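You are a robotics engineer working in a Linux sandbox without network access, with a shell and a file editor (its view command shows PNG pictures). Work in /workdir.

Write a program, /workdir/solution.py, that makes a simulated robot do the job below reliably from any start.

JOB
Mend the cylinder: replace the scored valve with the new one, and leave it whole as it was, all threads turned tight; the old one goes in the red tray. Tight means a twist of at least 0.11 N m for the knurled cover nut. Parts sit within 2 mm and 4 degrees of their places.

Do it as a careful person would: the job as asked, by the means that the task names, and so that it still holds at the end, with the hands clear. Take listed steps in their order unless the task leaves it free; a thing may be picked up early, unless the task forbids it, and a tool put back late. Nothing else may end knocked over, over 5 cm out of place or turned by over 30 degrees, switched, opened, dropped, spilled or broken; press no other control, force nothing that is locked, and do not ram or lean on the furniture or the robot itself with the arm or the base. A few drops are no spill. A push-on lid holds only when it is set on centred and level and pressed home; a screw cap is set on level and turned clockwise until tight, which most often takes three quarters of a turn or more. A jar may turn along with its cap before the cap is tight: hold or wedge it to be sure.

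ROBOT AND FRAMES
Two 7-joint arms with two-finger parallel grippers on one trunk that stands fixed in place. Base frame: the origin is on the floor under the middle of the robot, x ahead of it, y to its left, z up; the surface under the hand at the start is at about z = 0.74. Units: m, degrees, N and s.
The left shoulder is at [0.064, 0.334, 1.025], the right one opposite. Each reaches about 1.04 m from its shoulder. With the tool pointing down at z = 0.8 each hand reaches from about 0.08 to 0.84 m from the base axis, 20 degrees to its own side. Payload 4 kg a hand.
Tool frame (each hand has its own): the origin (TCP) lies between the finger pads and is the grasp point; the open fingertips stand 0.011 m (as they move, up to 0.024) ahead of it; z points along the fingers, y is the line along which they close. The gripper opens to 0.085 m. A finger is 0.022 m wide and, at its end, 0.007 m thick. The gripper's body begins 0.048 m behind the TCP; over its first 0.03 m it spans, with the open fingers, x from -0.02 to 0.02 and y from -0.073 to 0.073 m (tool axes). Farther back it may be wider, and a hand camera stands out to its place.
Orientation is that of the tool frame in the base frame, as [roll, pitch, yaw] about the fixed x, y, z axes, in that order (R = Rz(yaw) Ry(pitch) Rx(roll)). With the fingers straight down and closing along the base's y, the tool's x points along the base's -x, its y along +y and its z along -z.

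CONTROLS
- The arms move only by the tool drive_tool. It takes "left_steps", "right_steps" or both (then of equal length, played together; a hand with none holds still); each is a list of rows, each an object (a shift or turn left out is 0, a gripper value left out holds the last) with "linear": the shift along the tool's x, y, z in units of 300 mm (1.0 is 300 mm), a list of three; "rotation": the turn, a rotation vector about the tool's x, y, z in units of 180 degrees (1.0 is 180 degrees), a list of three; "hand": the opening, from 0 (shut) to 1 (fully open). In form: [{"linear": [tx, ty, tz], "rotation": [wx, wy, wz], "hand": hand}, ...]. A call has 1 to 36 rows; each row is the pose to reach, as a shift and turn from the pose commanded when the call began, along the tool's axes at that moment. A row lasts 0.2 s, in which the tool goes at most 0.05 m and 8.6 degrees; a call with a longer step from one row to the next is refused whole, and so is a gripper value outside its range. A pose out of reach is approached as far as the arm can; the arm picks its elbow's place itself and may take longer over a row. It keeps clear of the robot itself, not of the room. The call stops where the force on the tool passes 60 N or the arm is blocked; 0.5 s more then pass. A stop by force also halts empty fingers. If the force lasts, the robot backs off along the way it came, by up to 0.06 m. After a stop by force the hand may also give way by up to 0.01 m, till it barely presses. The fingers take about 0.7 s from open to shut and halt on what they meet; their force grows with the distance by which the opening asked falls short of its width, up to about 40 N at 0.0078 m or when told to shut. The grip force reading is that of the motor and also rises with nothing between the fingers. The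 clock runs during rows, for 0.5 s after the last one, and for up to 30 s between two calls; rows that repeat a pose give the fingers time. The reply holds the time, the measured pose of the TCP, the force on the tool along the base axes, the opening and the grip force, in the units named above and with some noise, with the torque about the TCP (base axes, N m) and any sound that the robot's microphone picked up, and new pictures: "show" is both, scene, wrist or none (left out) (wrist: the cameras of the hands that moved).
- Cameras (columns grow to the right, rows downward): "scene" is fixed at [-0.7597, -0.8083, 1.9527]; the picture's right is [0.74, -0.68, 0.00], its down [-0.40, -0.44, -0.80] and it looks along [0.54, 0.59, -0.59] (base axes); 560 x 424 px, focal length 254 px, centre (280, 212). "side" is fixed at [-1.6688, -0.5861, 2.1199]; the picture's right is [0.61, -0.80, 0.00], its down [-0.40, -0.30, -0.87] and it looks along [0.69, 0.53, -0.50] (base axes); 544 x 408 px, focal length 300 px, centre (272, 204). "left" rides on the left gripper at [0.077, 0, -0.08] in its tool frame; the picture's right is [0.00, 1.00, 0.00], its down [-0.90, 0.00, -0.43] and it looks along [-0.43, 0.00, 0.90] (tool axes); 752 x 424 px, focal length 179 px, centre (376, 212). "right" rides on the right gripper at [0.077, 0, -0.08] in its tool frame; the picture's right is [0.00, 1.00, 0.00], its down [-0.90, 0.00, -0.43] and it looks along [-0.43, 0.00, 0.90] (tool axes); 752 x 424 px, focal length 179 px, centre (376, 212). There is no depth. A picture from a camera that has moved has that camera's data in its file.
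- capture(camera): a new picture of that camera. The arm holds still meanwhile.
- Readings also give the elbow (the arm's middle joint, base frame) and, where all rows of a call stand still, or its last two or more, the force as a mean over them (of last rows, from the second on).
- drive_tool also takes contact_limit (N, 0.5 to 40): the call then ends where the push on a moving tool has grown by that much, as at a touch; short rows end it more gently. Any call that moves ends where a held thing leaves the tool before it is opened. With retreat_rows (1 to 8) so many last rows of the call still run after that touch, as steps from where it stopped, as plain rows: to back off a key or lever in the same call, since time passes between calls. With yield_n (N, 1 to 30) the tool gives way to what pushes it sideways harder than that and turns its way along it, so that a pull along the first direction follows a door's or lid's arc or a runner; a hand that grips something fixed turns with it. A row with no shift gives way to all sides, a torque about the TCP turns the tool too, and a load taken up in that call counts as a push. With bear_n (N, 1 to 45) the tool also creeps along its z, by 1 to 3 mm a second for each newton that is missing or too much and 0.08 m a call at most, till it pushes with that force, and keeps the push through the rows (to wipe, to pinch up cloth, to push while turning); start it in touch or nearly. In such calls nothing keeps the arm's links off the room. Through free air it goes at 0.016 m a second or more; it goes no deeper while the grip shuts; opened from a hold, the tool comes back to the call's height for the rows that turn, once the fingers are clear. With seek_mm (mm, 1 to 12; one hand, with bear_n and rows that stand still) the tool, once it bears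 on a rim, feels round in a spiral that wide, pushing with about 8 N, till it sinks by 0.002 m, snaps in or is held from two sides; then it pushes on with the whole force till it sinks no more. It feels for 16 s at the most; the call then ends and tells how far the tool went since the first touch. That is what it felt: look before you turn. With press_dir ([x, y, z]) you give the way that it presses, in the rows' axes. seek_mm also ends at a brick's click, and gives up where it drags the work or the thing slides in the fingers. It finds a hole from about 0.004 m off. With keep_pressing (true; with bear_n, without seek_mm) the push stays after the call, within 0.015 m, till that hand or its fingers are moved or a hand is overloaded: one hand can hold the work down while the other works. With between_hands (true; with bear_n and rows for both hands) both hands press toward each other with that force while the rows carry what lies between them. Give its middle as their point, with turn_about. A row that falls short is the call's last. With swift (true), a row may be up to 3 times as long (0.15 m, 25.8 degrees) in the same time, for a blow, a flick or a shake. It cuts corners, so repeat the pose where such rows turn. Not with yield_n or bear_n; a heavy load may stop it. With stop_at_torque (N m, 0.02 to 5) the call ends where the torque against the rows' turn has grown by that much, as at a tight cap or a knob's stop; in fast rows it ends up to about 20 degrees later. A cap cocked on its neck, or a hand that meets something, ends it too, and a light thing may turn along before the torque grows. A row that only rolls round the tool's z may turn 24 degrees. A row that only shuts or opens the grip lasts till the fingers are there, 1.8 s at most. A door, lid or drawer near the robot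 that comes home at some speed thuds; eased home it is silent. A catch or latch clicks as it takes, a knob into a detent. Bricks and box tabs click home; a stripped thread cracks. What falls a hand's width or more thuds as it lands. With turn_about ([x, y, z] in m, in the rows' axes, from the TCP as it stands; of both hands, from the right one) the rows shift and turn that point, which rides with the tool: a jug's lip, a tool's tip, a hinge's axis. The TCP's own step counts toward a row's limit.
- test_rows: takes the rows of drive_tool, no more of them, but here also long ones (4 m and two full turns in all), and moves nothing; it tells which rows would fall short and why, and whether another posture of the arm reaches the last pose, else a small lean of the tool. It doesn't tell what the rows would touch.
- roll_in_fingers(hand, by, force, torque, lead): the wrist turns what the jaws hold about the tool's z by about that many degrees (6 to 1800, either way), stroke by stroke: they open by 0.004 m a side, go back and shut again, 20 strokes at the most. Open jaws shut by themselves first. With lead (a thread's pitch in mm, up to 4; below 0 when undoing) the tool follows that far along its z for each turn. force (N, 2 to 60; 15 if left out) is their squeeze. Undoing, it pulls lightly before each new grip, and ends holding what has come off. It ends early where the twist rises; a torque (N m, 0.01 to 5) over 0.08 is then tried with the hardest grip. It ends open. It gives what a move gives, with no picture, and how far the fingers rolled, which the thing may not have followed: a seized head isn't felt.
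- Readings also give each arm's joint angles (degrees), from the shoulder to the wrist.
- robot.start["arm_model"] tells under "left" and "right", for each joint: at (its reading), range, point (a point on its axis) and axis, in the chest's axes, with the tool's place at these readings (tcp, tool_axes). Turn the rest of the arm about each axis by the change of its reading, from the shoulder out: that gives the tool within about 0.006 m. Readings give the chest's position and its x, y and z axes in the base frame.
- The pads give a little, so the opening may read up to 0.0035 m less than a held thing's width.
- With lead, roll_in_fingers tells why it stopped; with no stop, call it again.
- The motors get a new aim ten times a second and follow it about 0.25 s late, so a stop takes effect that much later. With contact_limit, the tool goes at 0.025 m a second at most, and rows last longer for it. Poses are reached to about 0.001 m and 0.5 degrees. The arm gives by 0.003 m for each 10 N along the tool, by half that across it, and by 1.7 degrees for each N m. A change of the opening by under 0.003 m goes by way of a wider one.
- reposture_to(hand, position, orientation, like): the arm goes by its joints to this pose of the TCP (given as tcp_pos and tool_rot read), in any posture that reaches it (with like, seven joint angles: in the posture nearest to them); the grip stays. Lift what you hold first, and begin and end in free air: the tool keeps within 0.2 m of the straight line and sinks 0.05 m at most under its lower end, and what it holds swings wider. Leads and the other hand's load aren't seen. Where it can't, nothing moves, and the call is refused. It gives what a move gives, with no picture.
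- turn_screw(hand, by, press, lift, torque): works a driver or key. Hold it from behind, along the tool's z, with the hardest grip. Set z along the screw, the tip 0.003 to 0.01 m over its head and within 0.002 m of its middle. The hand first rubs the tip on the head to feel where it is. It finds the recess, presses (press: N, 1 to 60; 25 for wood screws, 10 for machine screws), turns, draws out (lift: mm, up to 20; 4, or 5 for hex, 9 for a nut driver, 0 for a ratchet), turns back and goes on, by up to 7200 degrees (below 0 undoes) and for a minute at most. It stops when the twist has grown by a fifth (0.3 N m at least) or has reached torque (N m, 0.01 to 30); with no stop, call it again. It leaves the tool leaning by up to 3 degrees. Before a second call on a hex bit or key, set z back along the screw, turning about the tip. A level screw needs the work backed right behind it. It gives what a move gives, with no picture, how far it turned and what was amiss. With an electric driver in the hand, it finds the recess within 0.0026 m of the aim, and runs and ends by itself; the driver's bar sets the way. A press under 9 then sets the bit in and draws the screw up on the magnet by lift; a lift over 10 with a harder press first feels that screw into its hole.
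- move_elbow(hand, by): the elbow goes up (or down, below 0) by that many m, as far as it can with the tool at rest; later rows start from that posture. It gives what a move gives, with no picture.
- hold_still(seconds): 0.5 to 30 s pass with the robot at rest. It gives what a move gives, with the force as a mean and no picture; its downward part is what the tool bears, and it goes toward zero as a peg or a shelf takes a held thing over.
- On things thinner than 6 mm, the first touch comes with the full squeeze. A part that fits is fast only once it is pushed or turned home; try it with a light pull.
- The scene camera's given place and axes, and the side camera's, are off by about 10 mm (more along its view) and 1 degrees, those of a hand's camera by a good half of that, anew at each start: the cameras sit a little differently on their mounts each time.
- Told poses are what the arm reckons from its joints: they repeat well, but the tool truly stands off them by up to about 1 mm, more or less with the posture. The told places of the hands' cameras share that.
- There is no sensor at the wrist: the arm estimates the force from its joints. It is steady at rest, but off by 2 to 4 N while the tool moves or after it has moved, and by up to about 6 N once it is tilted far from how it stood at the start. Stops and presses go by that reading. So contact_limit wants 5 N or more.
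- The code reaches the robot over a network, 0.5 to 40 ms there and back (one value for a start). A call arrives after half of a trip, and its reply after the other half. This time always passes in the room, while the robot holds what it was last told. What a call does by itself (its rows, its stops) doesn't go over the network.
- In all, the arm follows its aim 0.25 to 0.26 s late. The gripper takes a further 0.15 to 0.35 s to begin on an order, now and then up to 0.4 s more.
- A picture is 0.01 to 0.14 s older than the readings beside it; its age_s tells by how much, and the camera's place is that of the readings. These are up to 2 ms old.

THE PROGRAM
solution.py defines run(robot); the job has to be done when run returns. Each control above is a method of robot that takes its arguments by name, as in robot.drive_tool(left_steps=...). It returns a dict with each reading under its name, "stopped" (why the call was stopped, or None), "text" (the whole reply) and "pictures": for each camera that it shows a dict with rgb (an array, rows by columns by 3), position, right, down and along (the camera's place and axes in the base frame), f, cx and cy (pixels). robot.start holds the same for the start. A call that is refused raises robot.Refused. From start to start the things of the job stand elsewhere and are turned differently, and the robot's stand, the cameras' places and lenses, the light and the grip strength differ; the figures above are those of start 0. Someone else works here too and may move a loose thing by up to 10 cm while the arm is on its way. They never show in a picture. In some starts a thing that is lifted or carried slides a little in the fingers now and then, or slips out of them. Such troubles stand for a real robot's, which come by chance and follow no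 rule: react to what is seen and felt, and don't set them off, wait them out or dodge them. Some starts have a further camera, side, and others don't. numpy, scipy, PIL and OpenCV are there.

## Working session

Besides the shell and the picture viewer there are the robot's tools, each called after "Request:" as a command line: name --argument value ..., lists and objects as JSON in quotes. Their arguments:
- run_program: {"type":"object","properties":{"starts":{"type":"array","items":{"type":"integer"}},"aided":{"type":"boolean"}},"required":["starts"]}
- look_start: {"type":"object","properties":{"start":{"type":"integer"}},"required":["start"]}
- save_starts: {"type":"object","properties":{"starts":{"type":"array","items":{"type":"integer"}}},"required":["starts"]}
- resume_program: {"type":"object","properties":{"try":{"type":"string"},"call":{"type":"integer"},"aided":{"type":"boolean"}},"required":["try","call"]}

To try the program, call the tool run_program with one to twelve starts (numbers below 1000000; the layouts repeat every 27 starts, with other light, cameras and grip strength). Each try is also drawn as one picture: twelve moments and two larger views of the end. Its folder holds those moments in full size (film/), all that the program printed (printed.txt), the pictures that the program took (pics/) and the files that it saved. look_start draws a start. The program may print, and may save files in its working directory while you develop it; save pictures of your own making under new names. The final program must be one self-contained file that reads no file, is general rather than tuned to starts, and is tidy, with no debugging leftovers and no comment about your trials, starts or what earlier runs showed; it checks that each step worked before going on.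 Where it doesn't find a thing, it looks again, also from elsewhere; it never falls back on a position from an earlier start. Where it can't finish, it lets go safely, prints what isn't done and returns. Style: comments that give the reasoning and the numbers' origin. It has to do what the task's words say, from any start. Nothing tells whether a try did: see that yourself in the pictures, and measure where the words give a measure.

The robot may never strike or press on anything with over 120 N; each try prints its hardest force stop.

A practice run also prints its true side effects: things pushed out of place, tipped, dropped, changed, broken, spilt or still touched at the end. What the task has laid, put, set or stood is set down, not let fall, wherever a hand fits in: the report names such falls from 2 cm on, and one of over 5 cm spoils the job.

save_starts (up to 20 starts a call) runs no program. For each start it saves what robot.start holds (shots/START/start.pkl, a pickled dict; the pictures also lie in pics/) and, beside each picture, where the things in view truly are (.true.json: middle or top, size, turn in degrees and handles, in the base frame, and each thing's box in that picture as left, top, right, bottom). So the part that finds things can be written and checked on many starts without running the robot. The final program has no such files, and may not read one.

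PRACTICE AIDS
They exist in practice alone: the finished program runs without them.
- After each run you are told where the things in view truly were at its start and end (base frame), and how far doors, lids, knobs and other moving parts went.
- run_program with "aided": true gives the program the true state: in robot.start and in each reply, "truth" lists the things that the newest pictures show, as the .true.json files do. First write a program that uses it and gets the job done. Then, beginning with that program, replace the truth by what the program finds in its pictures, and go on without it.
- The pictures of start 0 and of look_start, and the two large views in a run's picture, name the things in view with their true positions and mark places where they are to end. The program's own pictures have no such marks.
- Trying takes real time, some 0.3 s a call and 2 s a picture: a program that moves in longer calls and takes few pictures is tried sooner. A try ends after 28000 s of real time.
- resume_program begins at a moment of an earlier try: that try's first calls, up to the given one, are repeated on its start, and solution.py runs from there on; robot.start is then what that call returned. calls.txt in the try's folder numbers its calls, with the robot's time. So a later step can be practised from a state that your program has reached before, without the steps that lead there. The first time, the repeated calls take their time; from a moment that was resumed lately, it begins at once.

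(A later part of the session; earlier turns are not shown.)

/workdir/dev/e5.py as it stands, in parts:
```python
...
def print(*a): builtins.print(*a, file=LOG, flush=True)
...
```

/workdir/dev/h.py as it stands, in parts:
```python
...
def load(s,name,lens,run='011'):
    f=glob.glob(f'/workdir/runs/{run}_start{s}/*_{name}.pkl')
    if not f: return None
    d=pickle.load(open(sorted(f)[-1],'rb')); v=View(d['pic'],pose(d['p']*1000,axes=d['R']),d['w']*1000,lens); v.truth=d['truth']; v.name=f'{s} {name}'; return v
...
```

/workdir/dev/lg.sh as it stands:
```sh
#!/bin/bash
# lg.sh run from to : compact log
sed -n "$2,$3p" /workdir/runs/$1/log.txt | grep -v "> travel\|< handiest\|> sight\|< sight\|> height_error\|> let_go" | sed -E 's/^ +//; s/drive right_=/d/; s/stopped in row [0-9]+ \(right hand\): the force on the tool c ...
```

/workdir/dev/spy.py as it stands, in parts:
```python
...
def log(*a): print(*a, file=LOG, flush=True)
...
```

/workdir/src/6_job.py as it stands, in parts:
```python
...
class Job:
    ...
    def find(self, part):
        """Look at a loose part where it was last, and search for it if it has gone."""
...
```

Request:
run_program --starts '[1,3,6,9,14,15,19,21]' --aided true

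```text
start 1: the program ran to its end; ended at 1144 s after 264 calls; force stops 0; side effects: none; picture: runs/015_start1/film.png
truly, at the start (base frame, m): new valve middle [0.638, -0.381, 0.75], turned -145.0 degrees; steam chest cover middle [0.6, -0.52, 0.847], turned -90.0 degrees; knurled cover nut middle [0.566, -0.478, 0.846], turned -90.0 degrees; knurled cover nut middle [0.633, -0.479, 0.846], turned -90.0 degrees; knurled cover nut middle [0.567, -0.561, 0.846], turned -90.0 degrees; knurled cover nut middle [0.634, -0.562, 0.846], turned -90.0 degrees; worn tray top [0.474, -0.549, 0.744], turned -169.0 degrees; red tray middle [0.474, -0.549, 0.751], turned -169.0 degrees; steam chest leaflet middle [0.81, -0.527, 0.873], turned -86.0 degrees
truly, at the end (base frame, m): new valve middle [0.638, -0.381, 0.75], turned -145.0 degrees; steam chest cover middle [0.6, -0.52, 0.847], turned -90.0 degrees; knurled cover nut middle [0.566, -0.478, 0.846], turned -90.0 degrees; knurled cover nut middle [0.634, -0.479, 0.846], turned -90.0 degrees; knurled cover nut middle [0.567, -0.561, 0.846], turned -90.0 degrees; knurled cover nut middle [0.634, -0.562, 0.846], turned -117.0 degrees; worn tray top [0.474, -0.549, 0.744], turned -169.0 degrees; steam chest leaflet middle [0.81, -0.527, 0.873], turned -86.0 degrees; red tray middle [0.474, -0.549, 0.751], turned -169.0 degrees; firebar middle [0.524, 0.25, 0.761], turned -90.0 degrees; firebar middle [0.546, 0.25, 0.761], turned -90.0 degrees; firebar middle [0.568, 0.25, 0.761], turned -90.0 degrees; firebar middle [0.59, 0.25, 0.761], turned -90.0 degrees; firebar middle [0.612, 0.25, 0.761], turned -90.0 degrees; firebar rest middle [0.601, 0.25, 0.752], turned -90.0 degrees
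Done: the new valve is fitted, the four nuts are tight, and the scored valve is in the red tray.

start 3: the program ran to its end; ended at 1398 s after 697 calls; force stops 0; side effects: none; picture: runs/015_start3/film.png
truly, at the start (base frame, m): new valve middle [0.532, -0.282, 0.75], turned -38.0 degrees; steam chest cover middle [0.55, -0.47, 0.847], turned -90.0 degrees; knurled cover nut middle [0.517, -0.428, 0.846], turned -90.0 degrees; knurled cover nut middle [0.584, -0.428, 0.846], turned -90.0 degrees; knurled cover nut middle [0.517, -0.511, 0.846], turned -90.0 degrees; knurled cover nut middle [0.584, -0.511, 0.846], turned -90.0 degrees; worn tray top [0.431, -0.475, 0.744], turned -87.0 degrees; ashpan middle [0.531, -0.104, 0.766], turned -90.0 degrees; copper fire ring middle [0.683, -0.1, 0.752], turned -90.0 degrees; red tray middle [0.431, -0.475, 0.751], turned -87.0 degrees; steel fire arch middle [0.666, 0.078, 0.763], turned 0.0 degrees; damper middle [0.661, 0.172, 0.754], turned -90.0 degrees; steam chest leaflet middle [0.806, -0.523, 0.873], turned -74.0 degrees; grate leaflet middle [0.885, 0.1, 0.873], turned -90.0 degrees
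truly, at the end (base frame, m): new valve middle [0.484, -0.618, 0.75], turned 2.0 degrees; steam chest cover middle [0.55, -0.47, 0.847], turned -90.0 degrees; knurled cover nut middle [0.517, -0.428, 0.846], turned -90.0 degrees; knurled cover nut middle [0.584, -0.428, 0.846], turned -90.0 degrees; knurled cover nut middle [0.517, -0.511, 0.846], turned -90.0 degrees; knurled cover nut middle [0.584, -0.511, 0.846], turned -90.0 degrees; worn tray top [0.431, -0.475, 0.744], turned -87.0 degrees; red tray middle [0.431, -0.475, 0.751], turned -87.0 degrees; firebar middle [0.474, 0.3, 0.761], turned -90.0 degrees; firebar middle [0.496, 0.3, 0.761], turned -90.0 degrees; firebar middle [0.518, 0.3, 0.761], turned -90.0 degrees; firebar middle [0.54, 0.3, 0.761], turned -90.0 degrees; firebar middle [0.562, 0.3, 0.761], turned -90.0 degrees; firebar rest middle [0.551, 0.3, 0.752], turned -90.0 degrees; steam chest leaflet middle [0.806, -0.523, 0.873], turned -74.0 degrees; damper middle [0.661, 0.172, 0.754], turned -90.0 degrees
Stopped: the new valve can't be brought to its place. Not done: loop.

start 6: the program ran to its end; ended at 1011 s after 488 calls; force stops 0; side effects: none; picture: runs/015_start6/film.png
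truly, at the start (base frame, m): new valve middle [0.406, -0.558, 0.75], turned -174.0 degrees; steam chest cover middle [0.6, -0.47, 0.847], turned -90.0 degrees; knurled cover nut middle [0.567, -0.428, 0.846], turned -90.0 degrees; knurled cover nut middle [0.634, -0.428, 0.846], turned -90.0 degrees; knurled cover nut middle [0.567, -0.511, 0.846], turned -90.0 degrees; knurled cover nut middle [0.634, -0.511, 0.846], turned -90.0 degrees; worn tray top [0.627, -0.605, 0.744], turned -165.0 degrees; red tray middle [0.627, -0.605, 0.751], turned -165.0 degrees; ashpan middle [0.581, -0.104, 0.766], turned -90.0 degrees; steam chest leaflet middle [0.848, -0.452, 0.873], turned -86.0 degrees
truly, at the end (base frame, m): new valve middle [0.47, -0.515, 0.75], turned -180.0 degrees; steam chest cover middle [0.6, -0.47, 0.847], turned -90.0 degrees; knurled cover nut middle [0.567, -0.428, 0.846], turned -90.0 degrees; knurled cover nut middle [0.634, -0.428, 0.846], turned -90.0 degrees; knurled cover nut middle [0.567, -0.511, 0.846], turned -90.0 degrees; knurled cover nut middle [0.634, -0.511, 0.846], turned -90.0 degrees; worn tray top [0.627, -0.605, 0.744], turned -165.0 degrees; red tray middle [0.627, -0.605, 0.751], turned -165.0 degrees; firebar middle [0.524, 0.3, 0.761], turned -90.0 degrees; firebar middle [0.546, 0.3, 0.761], turned -90.0 degrees; firebar middle [0.568, 0.3, 0.761], turned -90.0 degrees; firebar middle [0.59, 0.3, 0.761], turned -90.0 degrees; firebar middle [0.612, 0.3, 0.761], turned -90.0 degrees; firebar rest middle [0.601, 0.3, 0.752], turned -90.0 degrees; steam chest leaflet middle [0.848, -0.452, 0.873], turned -86.0 degrees
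Done: the new valve is fitted, the four nuts are tight, and the scored valve is in the red tray.

start 9: the program ran to its end; ended at 1419 s after 680 calls; force stops 2, the hardest at 60 N; side effects: none; picture: runs/015_start9/film.png
truly, at the start (base frame, m): new valve middle [0.39, -0.331, 0.75], turned 42.0 degrees; steam chest cover middle [0.55, -0.47, 0.847], turned -90.0 degrees; knurled cover nut middle [0.516, -0.428, 0.846], turned -90.0 degrees; knurled cover nut middle [0.583, -0.429, 0.846], turned -90.0 degrees; knurled cover nut middle [0.517, -0.511, 0.846], turned -90.0 degrees; knurled cover nut middle [0.584, -0.512, 0.846], turned -90.0 degrees; worn tray top [0.545, -0.645, 0.744], turned -90.0 degrees; red tray middle [0.545, -0.645, 0.751], turned -90.0 degrees; ashpan middle [0.531, -0.104, 0.766], turned -90.0 degrees
truly, at the end (base frame, m): new valve middle [0.424, -0.515, 0.75], turned -30.0 degrees; steam chest cover middle [0.55, -0.47, 0.847], turned -90.0 degrees; knurled cover nut middle [0.516, -0.428, 0.846], turned -90.0 degrees; knurled cover nut middle [0.583, -0.429, 0.846], turned -90.0 degrees; knurled cover nut middle [0.517, -0.511, 0.846], turned -90.0 degrees; knurled cover nut middle [0.584, -0.512, 0.846], turned -90.0 degrees; worn tray top [0.545, -0.645, 0.744], turned -90.0 degrees; red tray middle [0.545, -0.645, 0.751], turned -90.0 degrees; firebar middle [0.474, 0.3, 0.761], turned -90.0 degrees; firebar middle [0.496, 0.3, 0.761], turned -90.0 degrees; firebar middle [0.518, 0.3, 0.761], turned -90.0 degrees; firebar middle [0.54, 0.3, 0.761], turned -90.0 degrees; firebar middle [0.562, 0.3, 0.761], turned -90.0 degrees; firebar rest middle [0.551, 0.3, 0.752], turned -90.0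 degrees; damper middle [0.661, 0.171, 0.754], turned -90.0 degrees
The new valve has slipped from the fingers.
The new valve has slipped from the fingers.
The new valve has slipped from the fingers.
The new valve has slipped from the fingers.
The new valve has slipped from the fingers.
Done: the new valve is fitted, the four nuts are tight, and the scored valve is in the red tray.

start 14: the program ran to its end; ended at 1148 s after 272 calls; force stops 0; side effects: none; picture: runs/015_start14/film.png
truly, at the start (base frame, m): new valve middle [0.367, -0.32, 0.75], turned 130.0 degrees; steam chest cover middle [0.55, -0.47, 0.847], turned -90.0 degrees; knurled cover nut middle [0.516, -0.428, 0.846], turned -90.0 degrees; knurled cover nut middle [0.583, -0.429, 0.846], turned -90.0 degrees; knurled cover nut middle [0.517, -0.511, 0.846], turned -90.0 degrees; knurled cover nut middle [0.584, -0.512, 0.846], turned -90.0 degrees; worn tray top [0.545, -0.645, 0.744], turned -90.0 degrees; ashpan middle [0.531, -0.104, 0.766], turned -90.0 degrees; red tray middle [0.545, -0.645, 0.751], turned -90.0 degrees
truly, at the end (base frame, m): new valve middle [0.367, -0.32, 0.75], turned 130.0 degrees; steam chest cover middle [0.55, -0.47, 0.847], turned -90.0 degrees; knurled cover nut middle [0.516, -0.428, 0.846], turned -90.0 degrees; knurled cover nut middle [0.584, -0.429, 0.846], turned -90.0 degrees; knurled cover nut middle [0.517, -0.511, 0.846], turned -90.0 degrees; knurled cover nut middle [0.584, -0.512, 0.846], turned -73.0 degrees; worn tray top [0.545, -0.645, 0.744], turned -90.0 degrees; steam chest leaflet middle [0.83, -0.503, 0.873], turned -91.0 degrees; red tray middle [0.545, -0.645, 0.751], turned -90.0 degrees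; firebar middle [0.474, 0.3, 0.761], turned -90.0 degrees; firebar middle [0.496, 0.3, 0.761], turned -90.0 degrees; firebar middle [0.518, 0.3, 0.761], turned -90.0 degrees; firebar middle [0.54, 0.3, 0.761], turned -90.0 degrees; firebar middle [0.562, 0.3, 0.761], turned -90.0 degrees; firebar rest middle [0.551, 0.3, 0.752], turned -90.0 degrees; damper middle [0.661, 0.171, 0.754], turned -90.0 degrees
Done: the new valve is fitted, the four nuts are tight, and the scored valve is in the red tray.

start 15: the program ran to its end; ended at 954 s after 255 calls; force stops 0; side effects: none; picture: runs/015_start15/film.png
truly, at the start (base frame, m): new valve middle [0.461, -0.298, 0.75], turned -91.0 degrees; steam chest cover middle [0.55, -0.47, 0.847], turned -90.0 degrees; knurled cover nut middle [0.516, -0.428, 0.846], turned -90.0 degrees; knurled cover nut middle [0.583, -0.429, 0.846], turned -90.0 degrees; knurled cover nut middle [0.517, -0.511, 0.846], turned -90.0 degrees; knurled cover nut middle [0.584, -0.512, 0.846], turned -90.0 degrees; worn tray top [0.424, -0.528, 0.744], turned 12.0 degrees; red tray middle [0.424, -0.528, 0.751], turned 12.0 degrees; ashpan middle [0.531, -0.104, 0.766], turned -90.0 degrees
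truly, at the end (base frame, m): new valve middle [0.461, -0.298, 0.75], turned -91.0 degrees; steam chest cover middle [0.55, -0.47, 0.847], turned -90.0 degrees; knurled cover nut middle [0.516, -0.428, 0.846], turned -90.0 degrees; knurled cover nut middle [0.584, -0.429, 0.846], turned -90.0 degrees; knurled cover nut middle [0.517, -0.511, 0.846], turned -90.0 degrees; knurled cover nut middle [0.584, -0.512, 0.846], turned 89.0 degrees; worn tray top [0.424, -0.528, 0.744], turned 12.0 degrees; steam chest leaflet middle [0.815, -0.477, 0.873], turned -72.0 degrees; red tray middle [0.424, -0.528, 0.751], turned 12.0 degrees; firebar middle [0.474, 0.3, 0.761], turned -90.0 degrees; firebar middle [0.496, 0.3, 0.761], turned -90.0 degrees; firebar middle [0.518, 0.3, 0.761], turned -90.0 degrees; firebar middle [0.54, 0.3, 0.761], turned -90.0 degrees; firebar middle [0.562, 0.3, 0.761], turned -90.0 degrees; firebar rest middle [0.551, 0.3, 0.752], turned -90.0 degrees; damper middle [0.661, 0.171, 0.754], turned -90.0 degrees
Nut 1 has slipped from the fingers.
Done: the new valve is fitted, the four nuts are tight, and the scored valve is in the red tray.

start 19: the program ran to its end; ended at 991 s after 483 calls; force stops 0; side effects: none; picture: runs/015_start19/film.png
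truly, at the start (base frame, m): new valve middle [0.634, -0.336, 0.75], turned 98.0 degrees; steam chest cover middle [0.6, -0.47, 0.847], turned -90.0 degrees; knurled cover nut middle [0.567, -0.428, 0.846], turned -90.0 degrees; knurled cover nut middle [0.634, -0.428, 0.846], turned -90.0 degrees; knurled cover nut middle [0.567, -0.511, 0.846], turned -90.0 degrees; knurled cover nut middle [0.634, -0.511, 0.846], turned -90.0 degrees; worn tray top [0.496, -0.577, 0.744], turned -44.0 degrees; red tray middle [0.496, -0.577, 0.751], turned -44.0 degrees; ashpan middle [0.581, -0.104, 0.766], turned -90.0 degrees
truly, at the end (base frame, m): new valve middle [0.474, -0.426, 0.75], turned 0.0 degrees; steam chest cover middle [0.6, -0.47, 0.847], turned -90.0 degrees; knurled cover nut middle [0.567, -0.428, 0.846], turned -90.0 degrees; knurled cover nut middle [0.634, -0.428, 0.846], turned -90.0 degrees; knurled cover nut middle [0.567, -0.511, 0.846], turned -90.0 degrees; knurled cover nut middle [0.634, -0.511, 0.846], turned -90.0 degrees; worn tray top [0.496, -0.577, 0.744], turned -44.0 degrees; red tray middle [0.496, -0.577, 0.751], turned -44.0 degrees; firebar middle [0.524, 0.3, 0.761], turned -90.0 degrees; firebar middle [0.546, 0.3, 0.761], turned -90.0 degrees; firebar middle [0.568, 0.3, 0.761], turned -90.0 degrees; firebar middle [0.59, 0.3, 0.761], turned -90.0 degrees; firebar middle [0.612, 0.3, 0.761], turned -90.0 degrees; firebar rest middle [0.601, 0.3, 0.752], turned -90.0 degrees; steam chest leaflet middle [0.845, -0.48, 0.873], turned -89.0 degrees; ashpan middle [0.581, -0.104, 0.766], turned -90.0 degrees
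The new valve has slipped from the fingers.
The new valve has slipped from the fingers.
Done: the new valve is fitted, the four nuts are tight, and the scored valve is in the red tray.

start 21: the program ran to its end; ended at 784 s after 210 calls; force stops 0; side effects: none; picture: runs/015_start21/film.png
truly, at the start (base frame, m): new valve middle [0.434, -0.305, 0.75], turned 18.0 degrees; steam chest cover middle [0.55, -0.47, 0.847], turned -90.0 degrees; knurled cover nut middle [0.516, -0.428, 0.846], turned -90.0 degrees; knurled cover nut middle [0.583, -0.429, 0.846], turned -90.0 degrees; knurled cover nut middle [0.517, -0.511, 0.846], turned -90.0 degrees; knurled cover nut middle [0.584, -0.512, 0.846], turned -90.0 degrees; worn tray top [0.415, -0.508, 0.744], turned -91.0 degrees; red tray middle [0.415, -0.508, 0.751], turned -91.0 degrees; steam chest leaflet middle [0.763, -0.604, 0.873], turned -85.0 degrees; ashpan middle [0.531, -0.104, 0.766], turned -90.0 degrees
truly, at the end (base frame, m): new valve middle [0.434, -0.305, 0.75], turned 18.0 degrees; steam chest cover middle [0.55, -0.47, 0.847], turned -90.0 degrees; knurled cover nut middle [0.516, -0.428, 0.846], turned -90.0 degrees; knurled cover nut middle [0.584, -0.429, 0.846], turned -90.0 degrees; knurled cover nut middle [0.517, -0.511, 0.846], turned -90.0 degrees; knurled cover nut middle [0.584, -0.512, 0.846], turned -103.0 degrees; worn tray top [0.415, -0.508, 0.744], turned -91.0 degrees; steam chest leaflet middle [0.763, -0.604, 0.873], turned -85.0 degrees; red tray middle [0.415, -0.508, 0.751], turned -91.0 degrees; firebar middle [0.474, 0.3, 0.761], turned -90.0 degrees; firebar middle [0.496, 0.3, 0.761], turned -90.0 degrees; firebar middle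 [0.518, 0.3, 0.761], turned -90.0 degrees; firebar middle [0.54, 0.3, 0.761], turned -90.0 degrees; firebar middle [0.562, 0.3, 0.761], turned -90.0 degrees; firebar rest middle [0.551, 0.3, 0.752], turned -90.0 degrees; damper middle [0.661, 0.171, 0.754], turned -90.0 degrees
Nut 1 has slipped from the fingers.
Done: the new valve is fitted, the four nuts are tight, and the scored valve is in the red tray.
```

```bash
cd /workdir; cat > dev/ev.py <<'E'
import sys,re,glob
for f in sorted(glob.glob(f'/workdir/runs/{sys.argv[1]}*/log.txt')):
    print('\n==',f.split('/')[-2],end=': '); T=''
    for i,l in enumerate(open(f)):
        l=l.strip()
        if ' T ' in l: T=l.split(' T ')[1].replace('.0','').replace(', ',','); 
        t=T[:3]+T[T.find('['):].replace(' ','/')
        if l.startswith(('INJECT','CYCLE','ONSTUD')): print(f'\n{i+1}',l[:40],t,end='; ')
        elif l.startswith(('> recover','> roll_over','> screw_on','> seat','> put_in')): print(i+1,l.split()[1],t if 'recover' in l else T.split()[-1],end='; ')
        elif l.startswith(('< lower_on = False','< check_seat = False','< turn_tight = False')): print(i+1,'NOT',l.split()[1],t,end='; ')
        elif '60 N' in l or 'blocked' in l or 'passed' in l: print(i+1,'FORCE',end='; ')
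E
python dev/ev.py 015; grep -n -o "stopped in row.\{0,70\}" runs/015_start9/log.txt | grep -v "changed by" | head
```

```text
== 015_start1: 
125 INJECT flip -179 knu[633,-562,881]/1/1; 126 roll_over 1; 165 recover knu[521,-718,746]/8/180; 
266 CYCLE nut 1 knu[487,-444,746]/46/180; 299 screw_on 180; 321 NOT turn_tight knu[634,-561,846]/59/180; 350 roll_over 180; 387 recover knu[524,-714,746]/-97/0; 471 screw_on 0; 
505 ONSTUD False knu[634,-562,846]/-117/0; 
== 015_start14: 
127 INJECT flip 179 knu[583,-512,883]/12/1; 128 roll_over 1; 150 FORCE; 168 recover knu[375,-497,746]/38/180; 
271 CYCLE nut 1 knu[422,-514,746]/28/180; 308 screw_on 180; 331 NOT turn_tight knu[584,-512,846]/13/180; 358 roll_over 180; 397 recover knu[375,-498,746]/-53/0; 481 screw_on 0; 
514 ONSTUD False knu[584,-512,846]/-73/0; 
== 015_start15: 
132 INJECT flip -179 knu[583,-512,882]/34/1; 133 roll_over 1; 152 recover knu[530,-707,746]/-165/180; 
255 CYCLE nut 1 knu[422,-425,746]/-131/180; 289 screw_on 180; 311 NOT turn_tight knu[584,-512,846]/-153/180; 341 roll_over 180; 379 recover knu[512,-688,746]/113/0; 462 screw_on 0; 
494 ONSTUD False knu[584,-512,846]/89/0; 
== 015_start19: 
140 INJECT flip 179 new[634,-341,774]/97/0; 141 roll_over 0; 182 recover new[471,-426,750]/165/180; 244 roll_over 180; 279 recover new[471,-432,750]/164/0; 336 recover knu[634,-511,846]/-90/0; 414 recover new[471,-354,750]/160/0; 
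518 CYCLE the new valve new[470,-425,750]/165/0; 
549 INJECT flip 108 new[474,-427,774]/165/0; 550 roll_over 0; 557 recover knu[567,-428,846]/-90/0; 621 roll_over 109; 648 recover new[473,-424,750]/-19/0; 728 recover new[486,-428,750]/-24/0; 866 recover knu[567,-428,846]/-90/0; 
964 CYCLE the new valve new[474,-426,750]/0/0; 
== 015_start21: 
119 INJECT flip 179 knu[583,-511,881]/16/1; 120 roll_over 1; 150 recover knu[557,-643,747]/-45/90; 214 roll_over 90; 242 recover knu[514,-687,746]/-112/0; 
343 CYCLE nut 1 knu[437,-394,746]/-81/0; 377 screw_on 0; 
413 ONSTUD False knu[584,-512,846]/-103/0; 
== 015_start3: 
151 INJECT flip 179 new[532,-282,774]/-38/0; 152 roll_over 0; 193 recover new[501,-624,750]/-123/0; 
436 CYCLE the new valve new[505,-600,750]/-105/0; 471 recover new[508,-582,750]/-103/0; 
603 INJECT flip -108 new[552,-323,774]/178/1; 604 roll_over 1; 635 recover new[476,-662,753]/-30/110; 703 roll_over 110; 730 recover new[472,-668,750]/-27/0; 816 recover new[466,-665,750]/-28/0; 902 recover new[481,-673,750]/-24/0; 1039 recover new[570,-323,750]/-4/0; 
== 015_start6: 141 recover new[417,-557,750]/-174/0; 
223 INJECT flip 179 new[422,-556,774]/-175/0; 224 roll_over 0; 264 recover new[424,-438,750]/165/180; 327 roll_over 180; 362 recover new[426,-434,750]/167/0; 
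468 CYCLE the new valve new[470,-513,750]/150/0; 500 recover new[449,-500,750]/146/0; 
581 INJECT flip -108 new[452,-502,774]/147/0; 582 roll_over 0; 607 recover new[423,-441,753]/165/110; 671 roll_over 110; 696 recover new[426,-432,750]/167/0; 776 recover new[413,-429,750]/166/0; 856 recover new[400,-426,750]/166/0; 
955 CYCLE the new valve new[470,-515,750]/-180/0; 
== 015_start9: 
148 INJECT flip 179 new[387,-334,774]/42/0; 149 roll_over 0; 165 recover new[378,-507,750]/-38/0; 254 recover knu[517,-511,846]/-90/0; 
360 CYCLE the new valve new[424,-515,750]/-30/0; 
394 INJECT flip 179 new[424,-515,774]/-30/0; 395 roll_over 0; 435 recover new[384,-479,761]/-122/90; 499 roll_over 90; 517 recover new[397,-458,750]/-121/0; 
615 CYCLE the new valve new[420,-516,750]/-120/0; 650 recover new[416,-530,750]/-116/0; 
778 INJECT flip -179 new[420,-512,773]/-29/0; 779 roll_over 0; 808 recover new[354,-504,750]/-27/180; 882 roll_over 180; 889 recover new[349,-477,753]/-3/110; 954 roll_over 110; 981 recover new[376,-494,750]/-32/0; 1064 recover new[368,-491,750]/-31/0; 1142 FORCE; 1145 recover new[380,-496,750]/-30/0; 1277 FORCE; 1280 recover new[418,-511,750]/-30/0; 
1377 CYCLE the new valve new[424,-515,750]/-30/0; 164:stopped in row 7 (right hand): the held thing left the tool; the commanded pose is n
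253:stopped in row 4 (right hand): the held thing left the tool; the commanded pose is n
807:stopped in row 7 (right hand): the held thing left the tool; the commanded pose is n
888:stopped in row 6 (right hand): the held thing left the tool; the commanded pose is n
1142:stopped in row 1 (right hand): the force on the tool passed its limit at 60 N (the r
1277:stopped in row 1 (right hand): the force on the tool passed its limit at 60 N (the r
```

```bash
cd /workdir && dev/lg.sh 015_start9 1136 1146 230; echo; dev/lg.sh 015_start9 149 166 200;  echo; dev/lg.sh 015_start9 872 890 200; echo; dev/lg.sh 015_start14 148 152 260; echo; dev/lg.sh 015_start3 152 192 170 | grep -v "d3 "
```

```text
> aim_at the new valve
#568 d3 [366.2,-488,798] [-179.8,0.1,-121.3] F [0.9,-1.3,1.8] Mz 0.19 w 46.4 0.2 j 12 -79.9 T new [368,-491,750] -31 0
< aim_at = [<366.2 -487.8 773.8 y-121.2 t180> 38.50]
#569 d9 contac=8 [365.8,-487.6,773.6] [179.8,0.1,-121.3] F [1.4,-2,0.3] Mz 0.24 w 46.4 0.7 j 10.2 -78.4 T new [365,-489,754] -31 27
#570 d1 [367.8,-488.2,787.4] [-179.2,-0.2,-121.2] F [1.7,0.5,6.3] Mz 0.15 w 13.9 20.6 j 11.6 -79.3 stopped in row 1 (right hand): the force on the tool passed its limit at 60 N (the readings are from after the T new [373,-493,753]
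#571 d1 [367.9,-488.4,787.3] [-179.3,0,-121.2] F [1.4,0.1,0.2] Mz 0.24 w 46.8 0.1 j 11.4 -79 T new [380,-496,750] -30 0
#572 d5 contac=20 [364.8,-487.3,794.1] [179.4,0.2,-121.2] F [2,-0.5,0.9] Mz 0.15 w 46.8 0 j 12.1 -79.2 T new [380,-496,750] -30 0
> recover the new valve
#573 d10 [364.3,-486.9,904.5] [179.4,0.2,-121.2] F [0.9,-0.9,-0.8] Mz 0.14 w 46.8 0 j 18.3 -85.9 T new [380,-496,750] -30 0

> roll_over the new valve
> room_to_swing the new valve
< room_to_swing = <374.1 -496.8 741.5 y60 t180>
> touch_down <377.7 -499.1 779 y60 t178.9>
#75 d6 [388.6,-331.5,905.6] [-180,-0.1,132.4] F [1.1,-0.8,-1.8] Mz -0.05 w 38.9 29.9 j -20.2 125.1 T new [387,-334,876] 42 0
#76 d11 [377.8,-499.4,905.2] [180,-1.2,60.2] F [1.5,1.8,-2.2] Mz 0.07 w 38.9 29.4 j -0.1 90.6 T new [376,-499,876] -30 1
#77 d23 contac=12 [377.7,-499,803.2] [180,-1.2,60.2] F [1.4,-0.7,-0.4] Mz 0.02 w 38.9 29.4 j -0.8 91 T new [376,-498,774] -30 1
#78 d20 contac=8 [378,-498.8,779.6] [180,-1.2,60.2] F [1.2,-0.6,-0.6] Mz -0.05 w 38.9 29.9 j 0.6 92.8 TOUCHnow T new [376,-498,750] -30 1
#79 d1 [378,-498.7,779.6] [-180,-1.2,59.7] F [1.6,-0.9,-1.5] Mz -0.08 w 47.5 0.1 j 0.7 92.5 T new [376,-498,750] -30 0
#80 d16 contac=16 [368,-506.8,766.5] [180,-38,59.9] F [2.7,-1.9,-0.3] Mz 0.18 w 47.5 0 j -33.1 127.6 T new [375,-497,750] -30 0
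#81 d1 [368.3,-507,766.6] [-179.9,-38,59.9] F [3.2,-2.1,-0.7] Mz 0.23 w 42.8 30.2 j -33.1 127.5 T new [374,-496,750] -30 0
> touch_down <380.8 -485.3 769.1 y59.9 t142>
#82 d7 [368.1,-506.6,905.9] [179.8,-37.5,60] F [2.5,-1.7,0.2] Mz 0.08 w 0 23.2 j -37.9 121.6 stopped in row 7 (right hand): the held thing left the tool; the commanded pose is now the measured one T n
> recover the new valve
#83 d3 [368.1,-506.6,905.7] [179.9,-37.6,60] F [2.3,-1.3,-0.3] Mz 0.04 w 0 23.2 j -37.9 121.6 T new [378,-507,750] -38 0

#433 d3 [352.2,-503,789] [180,0.1,62.7] F [1.5,0.4,1.5] Mz 0.17 w 51.2 0 j -8.5 82.3 T new [354,-504,750] -27 180
#434 d3 contac=8 [353.1,-502.9,789.1] [180,0.1,62.7] F [1.8,-1,0.7] Mz 0.13 w 51.2 0.1 j -8.5 82.3 T new [354,-504,750] -27 180
< aim_at = [<353 -502.6 765.2 y62.8 t180> 42.99]
> aim_at the new valve
< aim_at = [<353 -502.6 765.2 y62.8 t180> 42.99]
#435 d8 contac=8 [353.4,-502.6,765.3] [180,0.1,62.7] F [0.2,-0.4,2.1] Mz 0.15 w 51.2 0 j -6.9 81.2 T new [354,-504,750] -27 180
#436 d1 [353.4,-502.6,765.5] [-179.9,0.1,62.7] F [0.7,0.6,2.2] Mz 0.14 w 42.8 29.8 j -6.9 81.2 T new [353,-503,750] -27 180
#437 d9 contac=20 [354,-502.7,789.4] [-179.9,0.1,62.7] F [-0.7,-0.4,-1] Mz 0.06 w 42.8 30.1 j -8.7 81.9 T new [353,-503,774] -27 180
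> roll_over the new valve
> room_to_swing the new valve
< room_to_swing = <374.1 -496.8 741.5 y60 t180>
> touch_down <375.9 -497.6 765.6 y60 t179.9>
#438 d6 [353.6,-502.5,906] [179.9,0.1,62.7] F [1.2,0.2,1.2] Mz 0.09 w 0 23.5 j -14.1 87.5 stopped in row 6 (right hand): the held thing left the tool; the commanded pose is now the measured one T new 
> recover the new valve
#439 d3 [353.5,-502.5,905.9] [179.9,0.1,62.7] F [0.7,0.1,0.8] Mz 0.1 w 0 23.8 j -14.1 87.5 T new [349,-477,753] -3 110

#80 d19 contac=8 [383.7,-483.1,766] [-179.5,37.8,60.3] F [4.2,-0.4,0.6] Mz -0.37 w 15 33.3 j -20 11.2 TOUCHnow T knurled [374,-498,749] -60 76
#81 d1 [383,-483.7,766] [-179.5,37.8,60.3] F [4,-0.8,-0.1] Mz -0.35 w 22.8 0 j -20 11.2 T knurled [375,-497,747] -30 90
#82 d16 contac=16 [369.8,-505.9,768.5] [179.5,-32.5,60.9] F [1.3,-0.5,-0.9] Mz -0.02 w 22.8 0 j -56.2 83.7 stopped in row 15 (right hand): the arm was blocked (upper arm on something outside); the commanded pose is no T knurled [375,-497,747] -30 90
#83 d1 [369.8,-505.9,768.5] [179.5,-32.5,60.9] F [1.4,-0.5,-0.9] Mz 0.02 w 15 33.5 j -56.2 83.7 T knurled [375,-497,747] -30 90
> set_down nut 1 <383.1 -482.9 761.7 y61 t136.5>

> roll_over the new valve
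> room_to_swing the new valve
< room_to_swing = <473.7 -665.9 741.4 y-120 t180>
> touch_down <473.9 -665.7 773.8 y-120 t178.9>
#78 d6 [530.6,-281,905.1] [-179.9,-0.1,-38.6] F [-0.4,-0.1,-1.4] Mz -0.09 w 19.9 28.6 j 9.5 -39.4 T new [533,-282,881] -38 0
#79 d15 [474.8,-665.9,905.4] [-179.9,-1.2,-119.7] F [-0.6,1.4,-1] Mz -0.14 w 19.9 29.2 j 32.2 -64.8 T new [474,-668,882] -120 1
#81 d23 contac=12 [473.7,-665.2,802.9] [180,-1.2,-120.2] F [-0.1,0.3,-0.3] Mz 0.01 w 19.9 28.7 j 28.7 -61.7 T new [473,-667,779] -120 1
#84 d20 contac=8 [474.3,-665.9,774.3] [-179.9,-1.2,-120.2] F [-0.2,0,2.1] Mz -0.04 w 19.9 29.2 j 27.5 -60.6 TOUCHnow T new [473,-668,750] -120 1
#85 d1 [474.3,-665.9,774.3] [-179.9,-1.2,-119.7] F [-0.4,0.2,1.6] Mz -0.1 w 28.3 0 j 27.3 -60.2 T new [473,-668,750] -120 0
#86 d16 contac=16 [479.8,-656.1,769.5] [-179.9,-37.7,-119.9] F [-1.8,1,7.4] Mz -0.07 w 30 8.8 j 51.8 -90.4 T new [472,-669,750] -120 0
#87 d1 [480,-656,769.6] [179.9,-38.2,-119.8] F [-2.2,0.2,7.6] Mz 0.01 w 30 27.4 j 52.1 -90.7 T new [472,-669,750] -120 0
> touch_down <466 -680.2 773.9 y-119.8 t142.2>
#88 d7 [479.8,-655.5,902.5] [179.5,-37.9,-119.5] F [-1.1,0.1,1.2] Mz -0.09 w 30 27.4 j 57.8 -86.1 T new [472,-669,883] -120 1
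#89 d12 [466.2,-680.3,904.5] [-179.6,37.6,-119.9] F [-0.7,0.9,-2.6] Mz -0.13 w 30 27.1 j 23 -42.1 T new [474,-667,885] -118 76
#91 d23 contac=12 [465.7,-680,802.5] [-179.6,37.6,-119.9] F [-0.3,1.1,-1.4] Mz 0 w 30 27.7 j 21 -35.2 T new [474,-667,783] -118 76
#93 d19 contac=8 [466,-680.6,781.5] [179.8,38.1,-119.7] F [-1.6,0.7,0.5] Mz -0.23 w 30 26.9 j 20.4 -34.5 TOUCHnow T new [474,-667,762] -120 75
#94 d1 [466,-680.6,781.6] [179.8,38.1,-119.7] F [-1.4,0.7,0.5] Mz -0.24 w 38 0.2 j 20.4 -34.5 T new [487,-644,750] -120 0
#95 d16 contac=16 [480.1,-656.2,766.7] [-179.4,-38.3,-120.7] F [-1.6,1.1,1.3] Mz -0.21 w 38 0.1 j 59.8 -83.1 T new [487,-644,750] -120 0
#96 d1 [480,-656.2,766.7] [-179.4,-38.3,-120.7] F [-1.4,1.2,1.2] Mz -0.19 w 19.9 29 j 59.8 -83.1 T new [487,-644,750] -120 0
> set_down the new valve <471 -671.7 772.2 y-120.7 t142.3>
> touch_down <471 -671.7 772.2 y-120.7 t142.3>
#97 d7 [480,-655.2,904.8] [-179.4,-38.3,-120.7] F [-1.3,1.1,-0.1] Mz -0.17 w 19.9 29.3 j 67.9 -78.8 T new [487,-643,888] -120 0
#98 d12 [471.3,-672.1,904.3] [179.5,37.6,-120.7] F [0.1,0.8,-1.4] Mz -0.14 w 19.9 29.1 j 32 -40.2 T new [481,-655,914] -119 76
#100 d23 contac=12 [471.2,-671.5,800.8] [179.6,37.5,-120.7] F [-0.5,1,-1.3] Mz -0.06 w 19.9 28.8 j 30.5 -32.8 T new [481,-654,811] -119 76
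#103 d19 contac=8 [471.4,-671.8,765.3] [179.7,38,-120.6] F [-1.2,0.9,1.2] Mz -0.01 w 19.9 29.2 j 29.2 -30.7 TOUCHnow T new [481,-655,775] -119 76
#104 d1 [471.4,-671.8,765.4] [179.7,38,-120.6] F [-1.1,0.7,0.3] Mz -0.08 w 27.9 0.1 j 29.2 -30.7 T new [501,-624,750] -123 0
#105 d5 [463.8,-684.6,784] [179.7,38,-120.6] F [-1.6,1,-2.2] Mz -0.4 w 27.9 0 j 29.7 -31.7 T new [501,-624,750] -123 0
< set_down = False
```

```bash
cd /workdir && grep -l "something outside" runs/*/log.txt runs/*/printed.txt runs/*/calls.txt; sed -n 80,84p runs/015_start14/calls.txt | cut -c1-400; ls shots/14/pics runs/015_start14/film | head -30; python - <<'E'
import cv2,glob,numpy as np
ims=[cv2.resize(cv2.imread(f),(840,636),interpolation=cv2.INTER_CUBIC) for f in [glob.glob('/workdir/shots/14/pics/*scene.png')[0], sorted(glob.glob('/workdir/runs/015_start14/film/*'))[3]]]
cv2.imwrite('/workdir/pics/a.png',np.hstack(ims))
E
```

```text
runs/014_start0/log.txt
runs/014_start13/log.txt
runs/015_start14/log.txt
80 354.2 s drive_tool
81 355.3 s drive_tool
82 359.6 s drive_tool
83 360.7 s drive_tool
84 362.6 s drive_tool
runs/015_start14/film:
00_0s.png
01_28s.png
02_57s.png
03_77s.png
04_102s.png
05_316s.png
06_393s.png
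07_466s.png
08_654s.png
09_820s.png
10_1031s.png
11_1148s.png

shots/14/pics:
000_left.json
000_left.png
000_left.true.json
000_right.json
000_right.png
000_right.true.json
000_scene.json
000_scene.png
000_scene.true.json
000_side.json
000_side.png
000_side.true.json
```

View /workdir/pics/a.png

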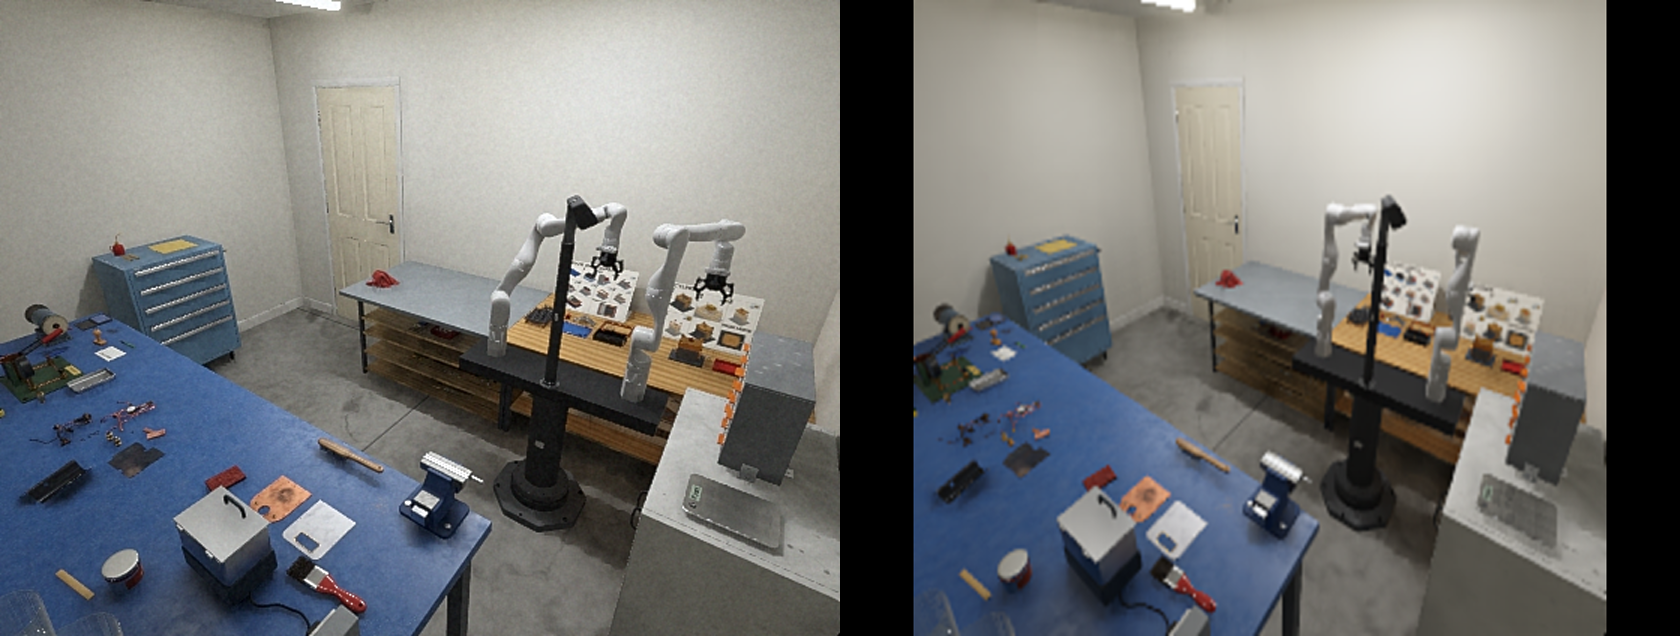

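```bash
cd /workdir && for r in 014_start0 014_start13; do grep -n -B3 -A2 "something outside" runs/$r/log.txt | sed -E 's/^([0-9]+). +/\1 /' | cut -c1-250; done; python - <<'E'
import pickle,glob,numpy as np,cv2
d=pickle.load(open('/workdir/shots/14/start.pkl','rb'))
import pprint; pprint.pprint(d['arm_model']['right'],width=200)
ims=[]
for s in range(27):
    im=cv2.imread(glob.glob(f'/workdir/shots/{s}/pics/*scene.png')[0]); im=cv2.resize(im,(280,212),interpolation=cv2.INTER_AREA); cv2.putText(im,str(s),(3,15),0,.6,(0,0,255),2); ims.append(im)
ims+= [ims[0]*0]*3
cv2.imwrite('/workdir/pics/a.png',np.vstack([np.hstack(ims[i:i+6]) for i in range(0,30,6)]))
E
```

```text
465 < best_way_down = <411.4 -513.1 776.4 y59.9 t145.0> (0.0s)
466 > travel <411.4 -513.1 905.0 y59.9 t145.0>
467 #211 drive right_=6 t 584.8 [491.3, -353.8, 904.6] [179.7, -35.0, -6.4] F [0.9, 0.7, 1.5] Mz -0.26 w 20.1 40.0 j 11.0 -0.3     T new [503.0, -356.0, 879.0] 173.0 0
468 #212 drive right_=10 t 587.7 [436.0, -465.1, 906.5] [178.4, -35.0, 39.7] F [0.5, 0.1, 0.1] Mz -0.07 w 20.1 39.5 j -84.9 31.2   stopped in row 7 (right hand): the arm was blocked (upper arm on something outside); the commanded pose is now  T new [
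469 > park the new valve
470 > best_way_down the new valve [[418.3, -501.3, 740.5]]
471 < handiest the new valve [[<432.0 -501.3 776.4 y179.9 t145.0> 0] [<431.6 -497.8 776.4 y-165.1 t145.0> 0] [<430.2 -494.5 776.4 y-150.1 t145.0> 0] ..24] <lambda> = [<406.4 -508.0 776.4 y29.9 t145.0> 0] (0.0s)
472 < best_way_down = <406.4 -508.0 776.4 y29.9 t145.0> (0.0s)
473 > travel <406.4 -508.0 905.0 y29.9 t145.0>
474 #213 drive right_=4 t 588.7 [425.7, -479.8, 906.7] [178.2, -34.3, 36.8] F [0.5, 0.4, -0.4] Mz -0.06 w 20.1 40.3 j -84.6 30.4   stopped in row 3 (right hand): the arm was blocked (upper arm on something outside); the commanded pose is now  T new [
475 > park the new valve
476 > best_way_down the new valve [[418.3, -501.3, 740.5]]
1187 > travel <414.3 -524.0 905.0 y60.0 t130.0>
1188 #583 drive right_=6 t 1375.4 [432.3, -499.8, 905.3] [179.8, 20.1, -119.5] F [0.0, 1.2, -0.8] Mz -0.22 w 42.8 28.7 j 24.0 -54.0     T new [435.0, -493.0, 887.0] -30.0 180
1189 #584 drive right_=23 t 1380.5 [420.2, -516.6, 904.8] [179.9, -28.8, 6.0] F [-2.0, 0.6, -1.0] Mz -0.35 w 42.8 28.9 j -45.3 62.0     T new [428.0, -516.0, 887.0] 96.0 131
1190 #585 drive right_=11 t 1383.9 [413.9, -526.3, 909.0] [178.9, -48.2, 60.4] F [-1.9, 1.5, -0.4] Mz -0.36 w 42.8 28.9 j -59.4 105.4   stopped in row 11 (right hand): the arm was blocked (upper arm on something outside); the commanded pose is no  T 
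1191 #586 move_ by=0.3 t 1386.0 [413.9, -526.0, 908.9] [178.9, -48.2, 60.5] F [-2.0, 1.1, -0.7] Mz -0.24 w 42.8 27.9 j -19.0 136.2     T new [421.0, -514.0, 895.0] 149.0 112
1192 #587 drive right_=3 t 1387.1 [413.8, -524.3, 905.4] [-180.0, -50.1, 60.1] F [-2.3, 0.8, 0.8] Mz -0.22 w 42.8 28.6 j -19.3 136.7     T new [420.0, -512.0, 892.0] 150.0 110
{'at': [-0.24, 5.74, 33.62, 85.97, -3.17, 89.2, -146.24],
 'axis': [[0.0, 0.0, 1.0], [0.0041, 1.0, 0.0], [-0.0999, 0.0004, -0.995], [0.5543, 0.8305, -0.0553], [-0.8313, 0.5557, 0.0131], [0.5557, 0.8314, -0.0001], [-0.0007, 0.0006, 1.0]],
 'point': [[0.06, -0.33, -0.1284], [0.06, -0.3354, 0.0], [0.081, -0.3418, 0.2093], [0.1055, -0.3366, 0.4183], [0.2823, -0.4472, 0.4152], [0.3705, -0.5059, 0.4138], [0.3707, -0.5058, 0.2464]],
 'range': [[-175.0, 175.0], [-126.0, 126.0], [-175.0, 175.0], [2.0, 145.0], [-175.0, 175.0], [-117.0, 117.0], [-175.0, 175.0]],
 'slides': [False, False, False, False, False, False, False],
 'tcp': [0.3708, -0.5059, 0.1043],
 'tool_axes': [[-1.0, 0.0001, -0.0007], [0.0001, 1.0, -0.0006], [0.0007, -0.0006, -1.0]]}
```

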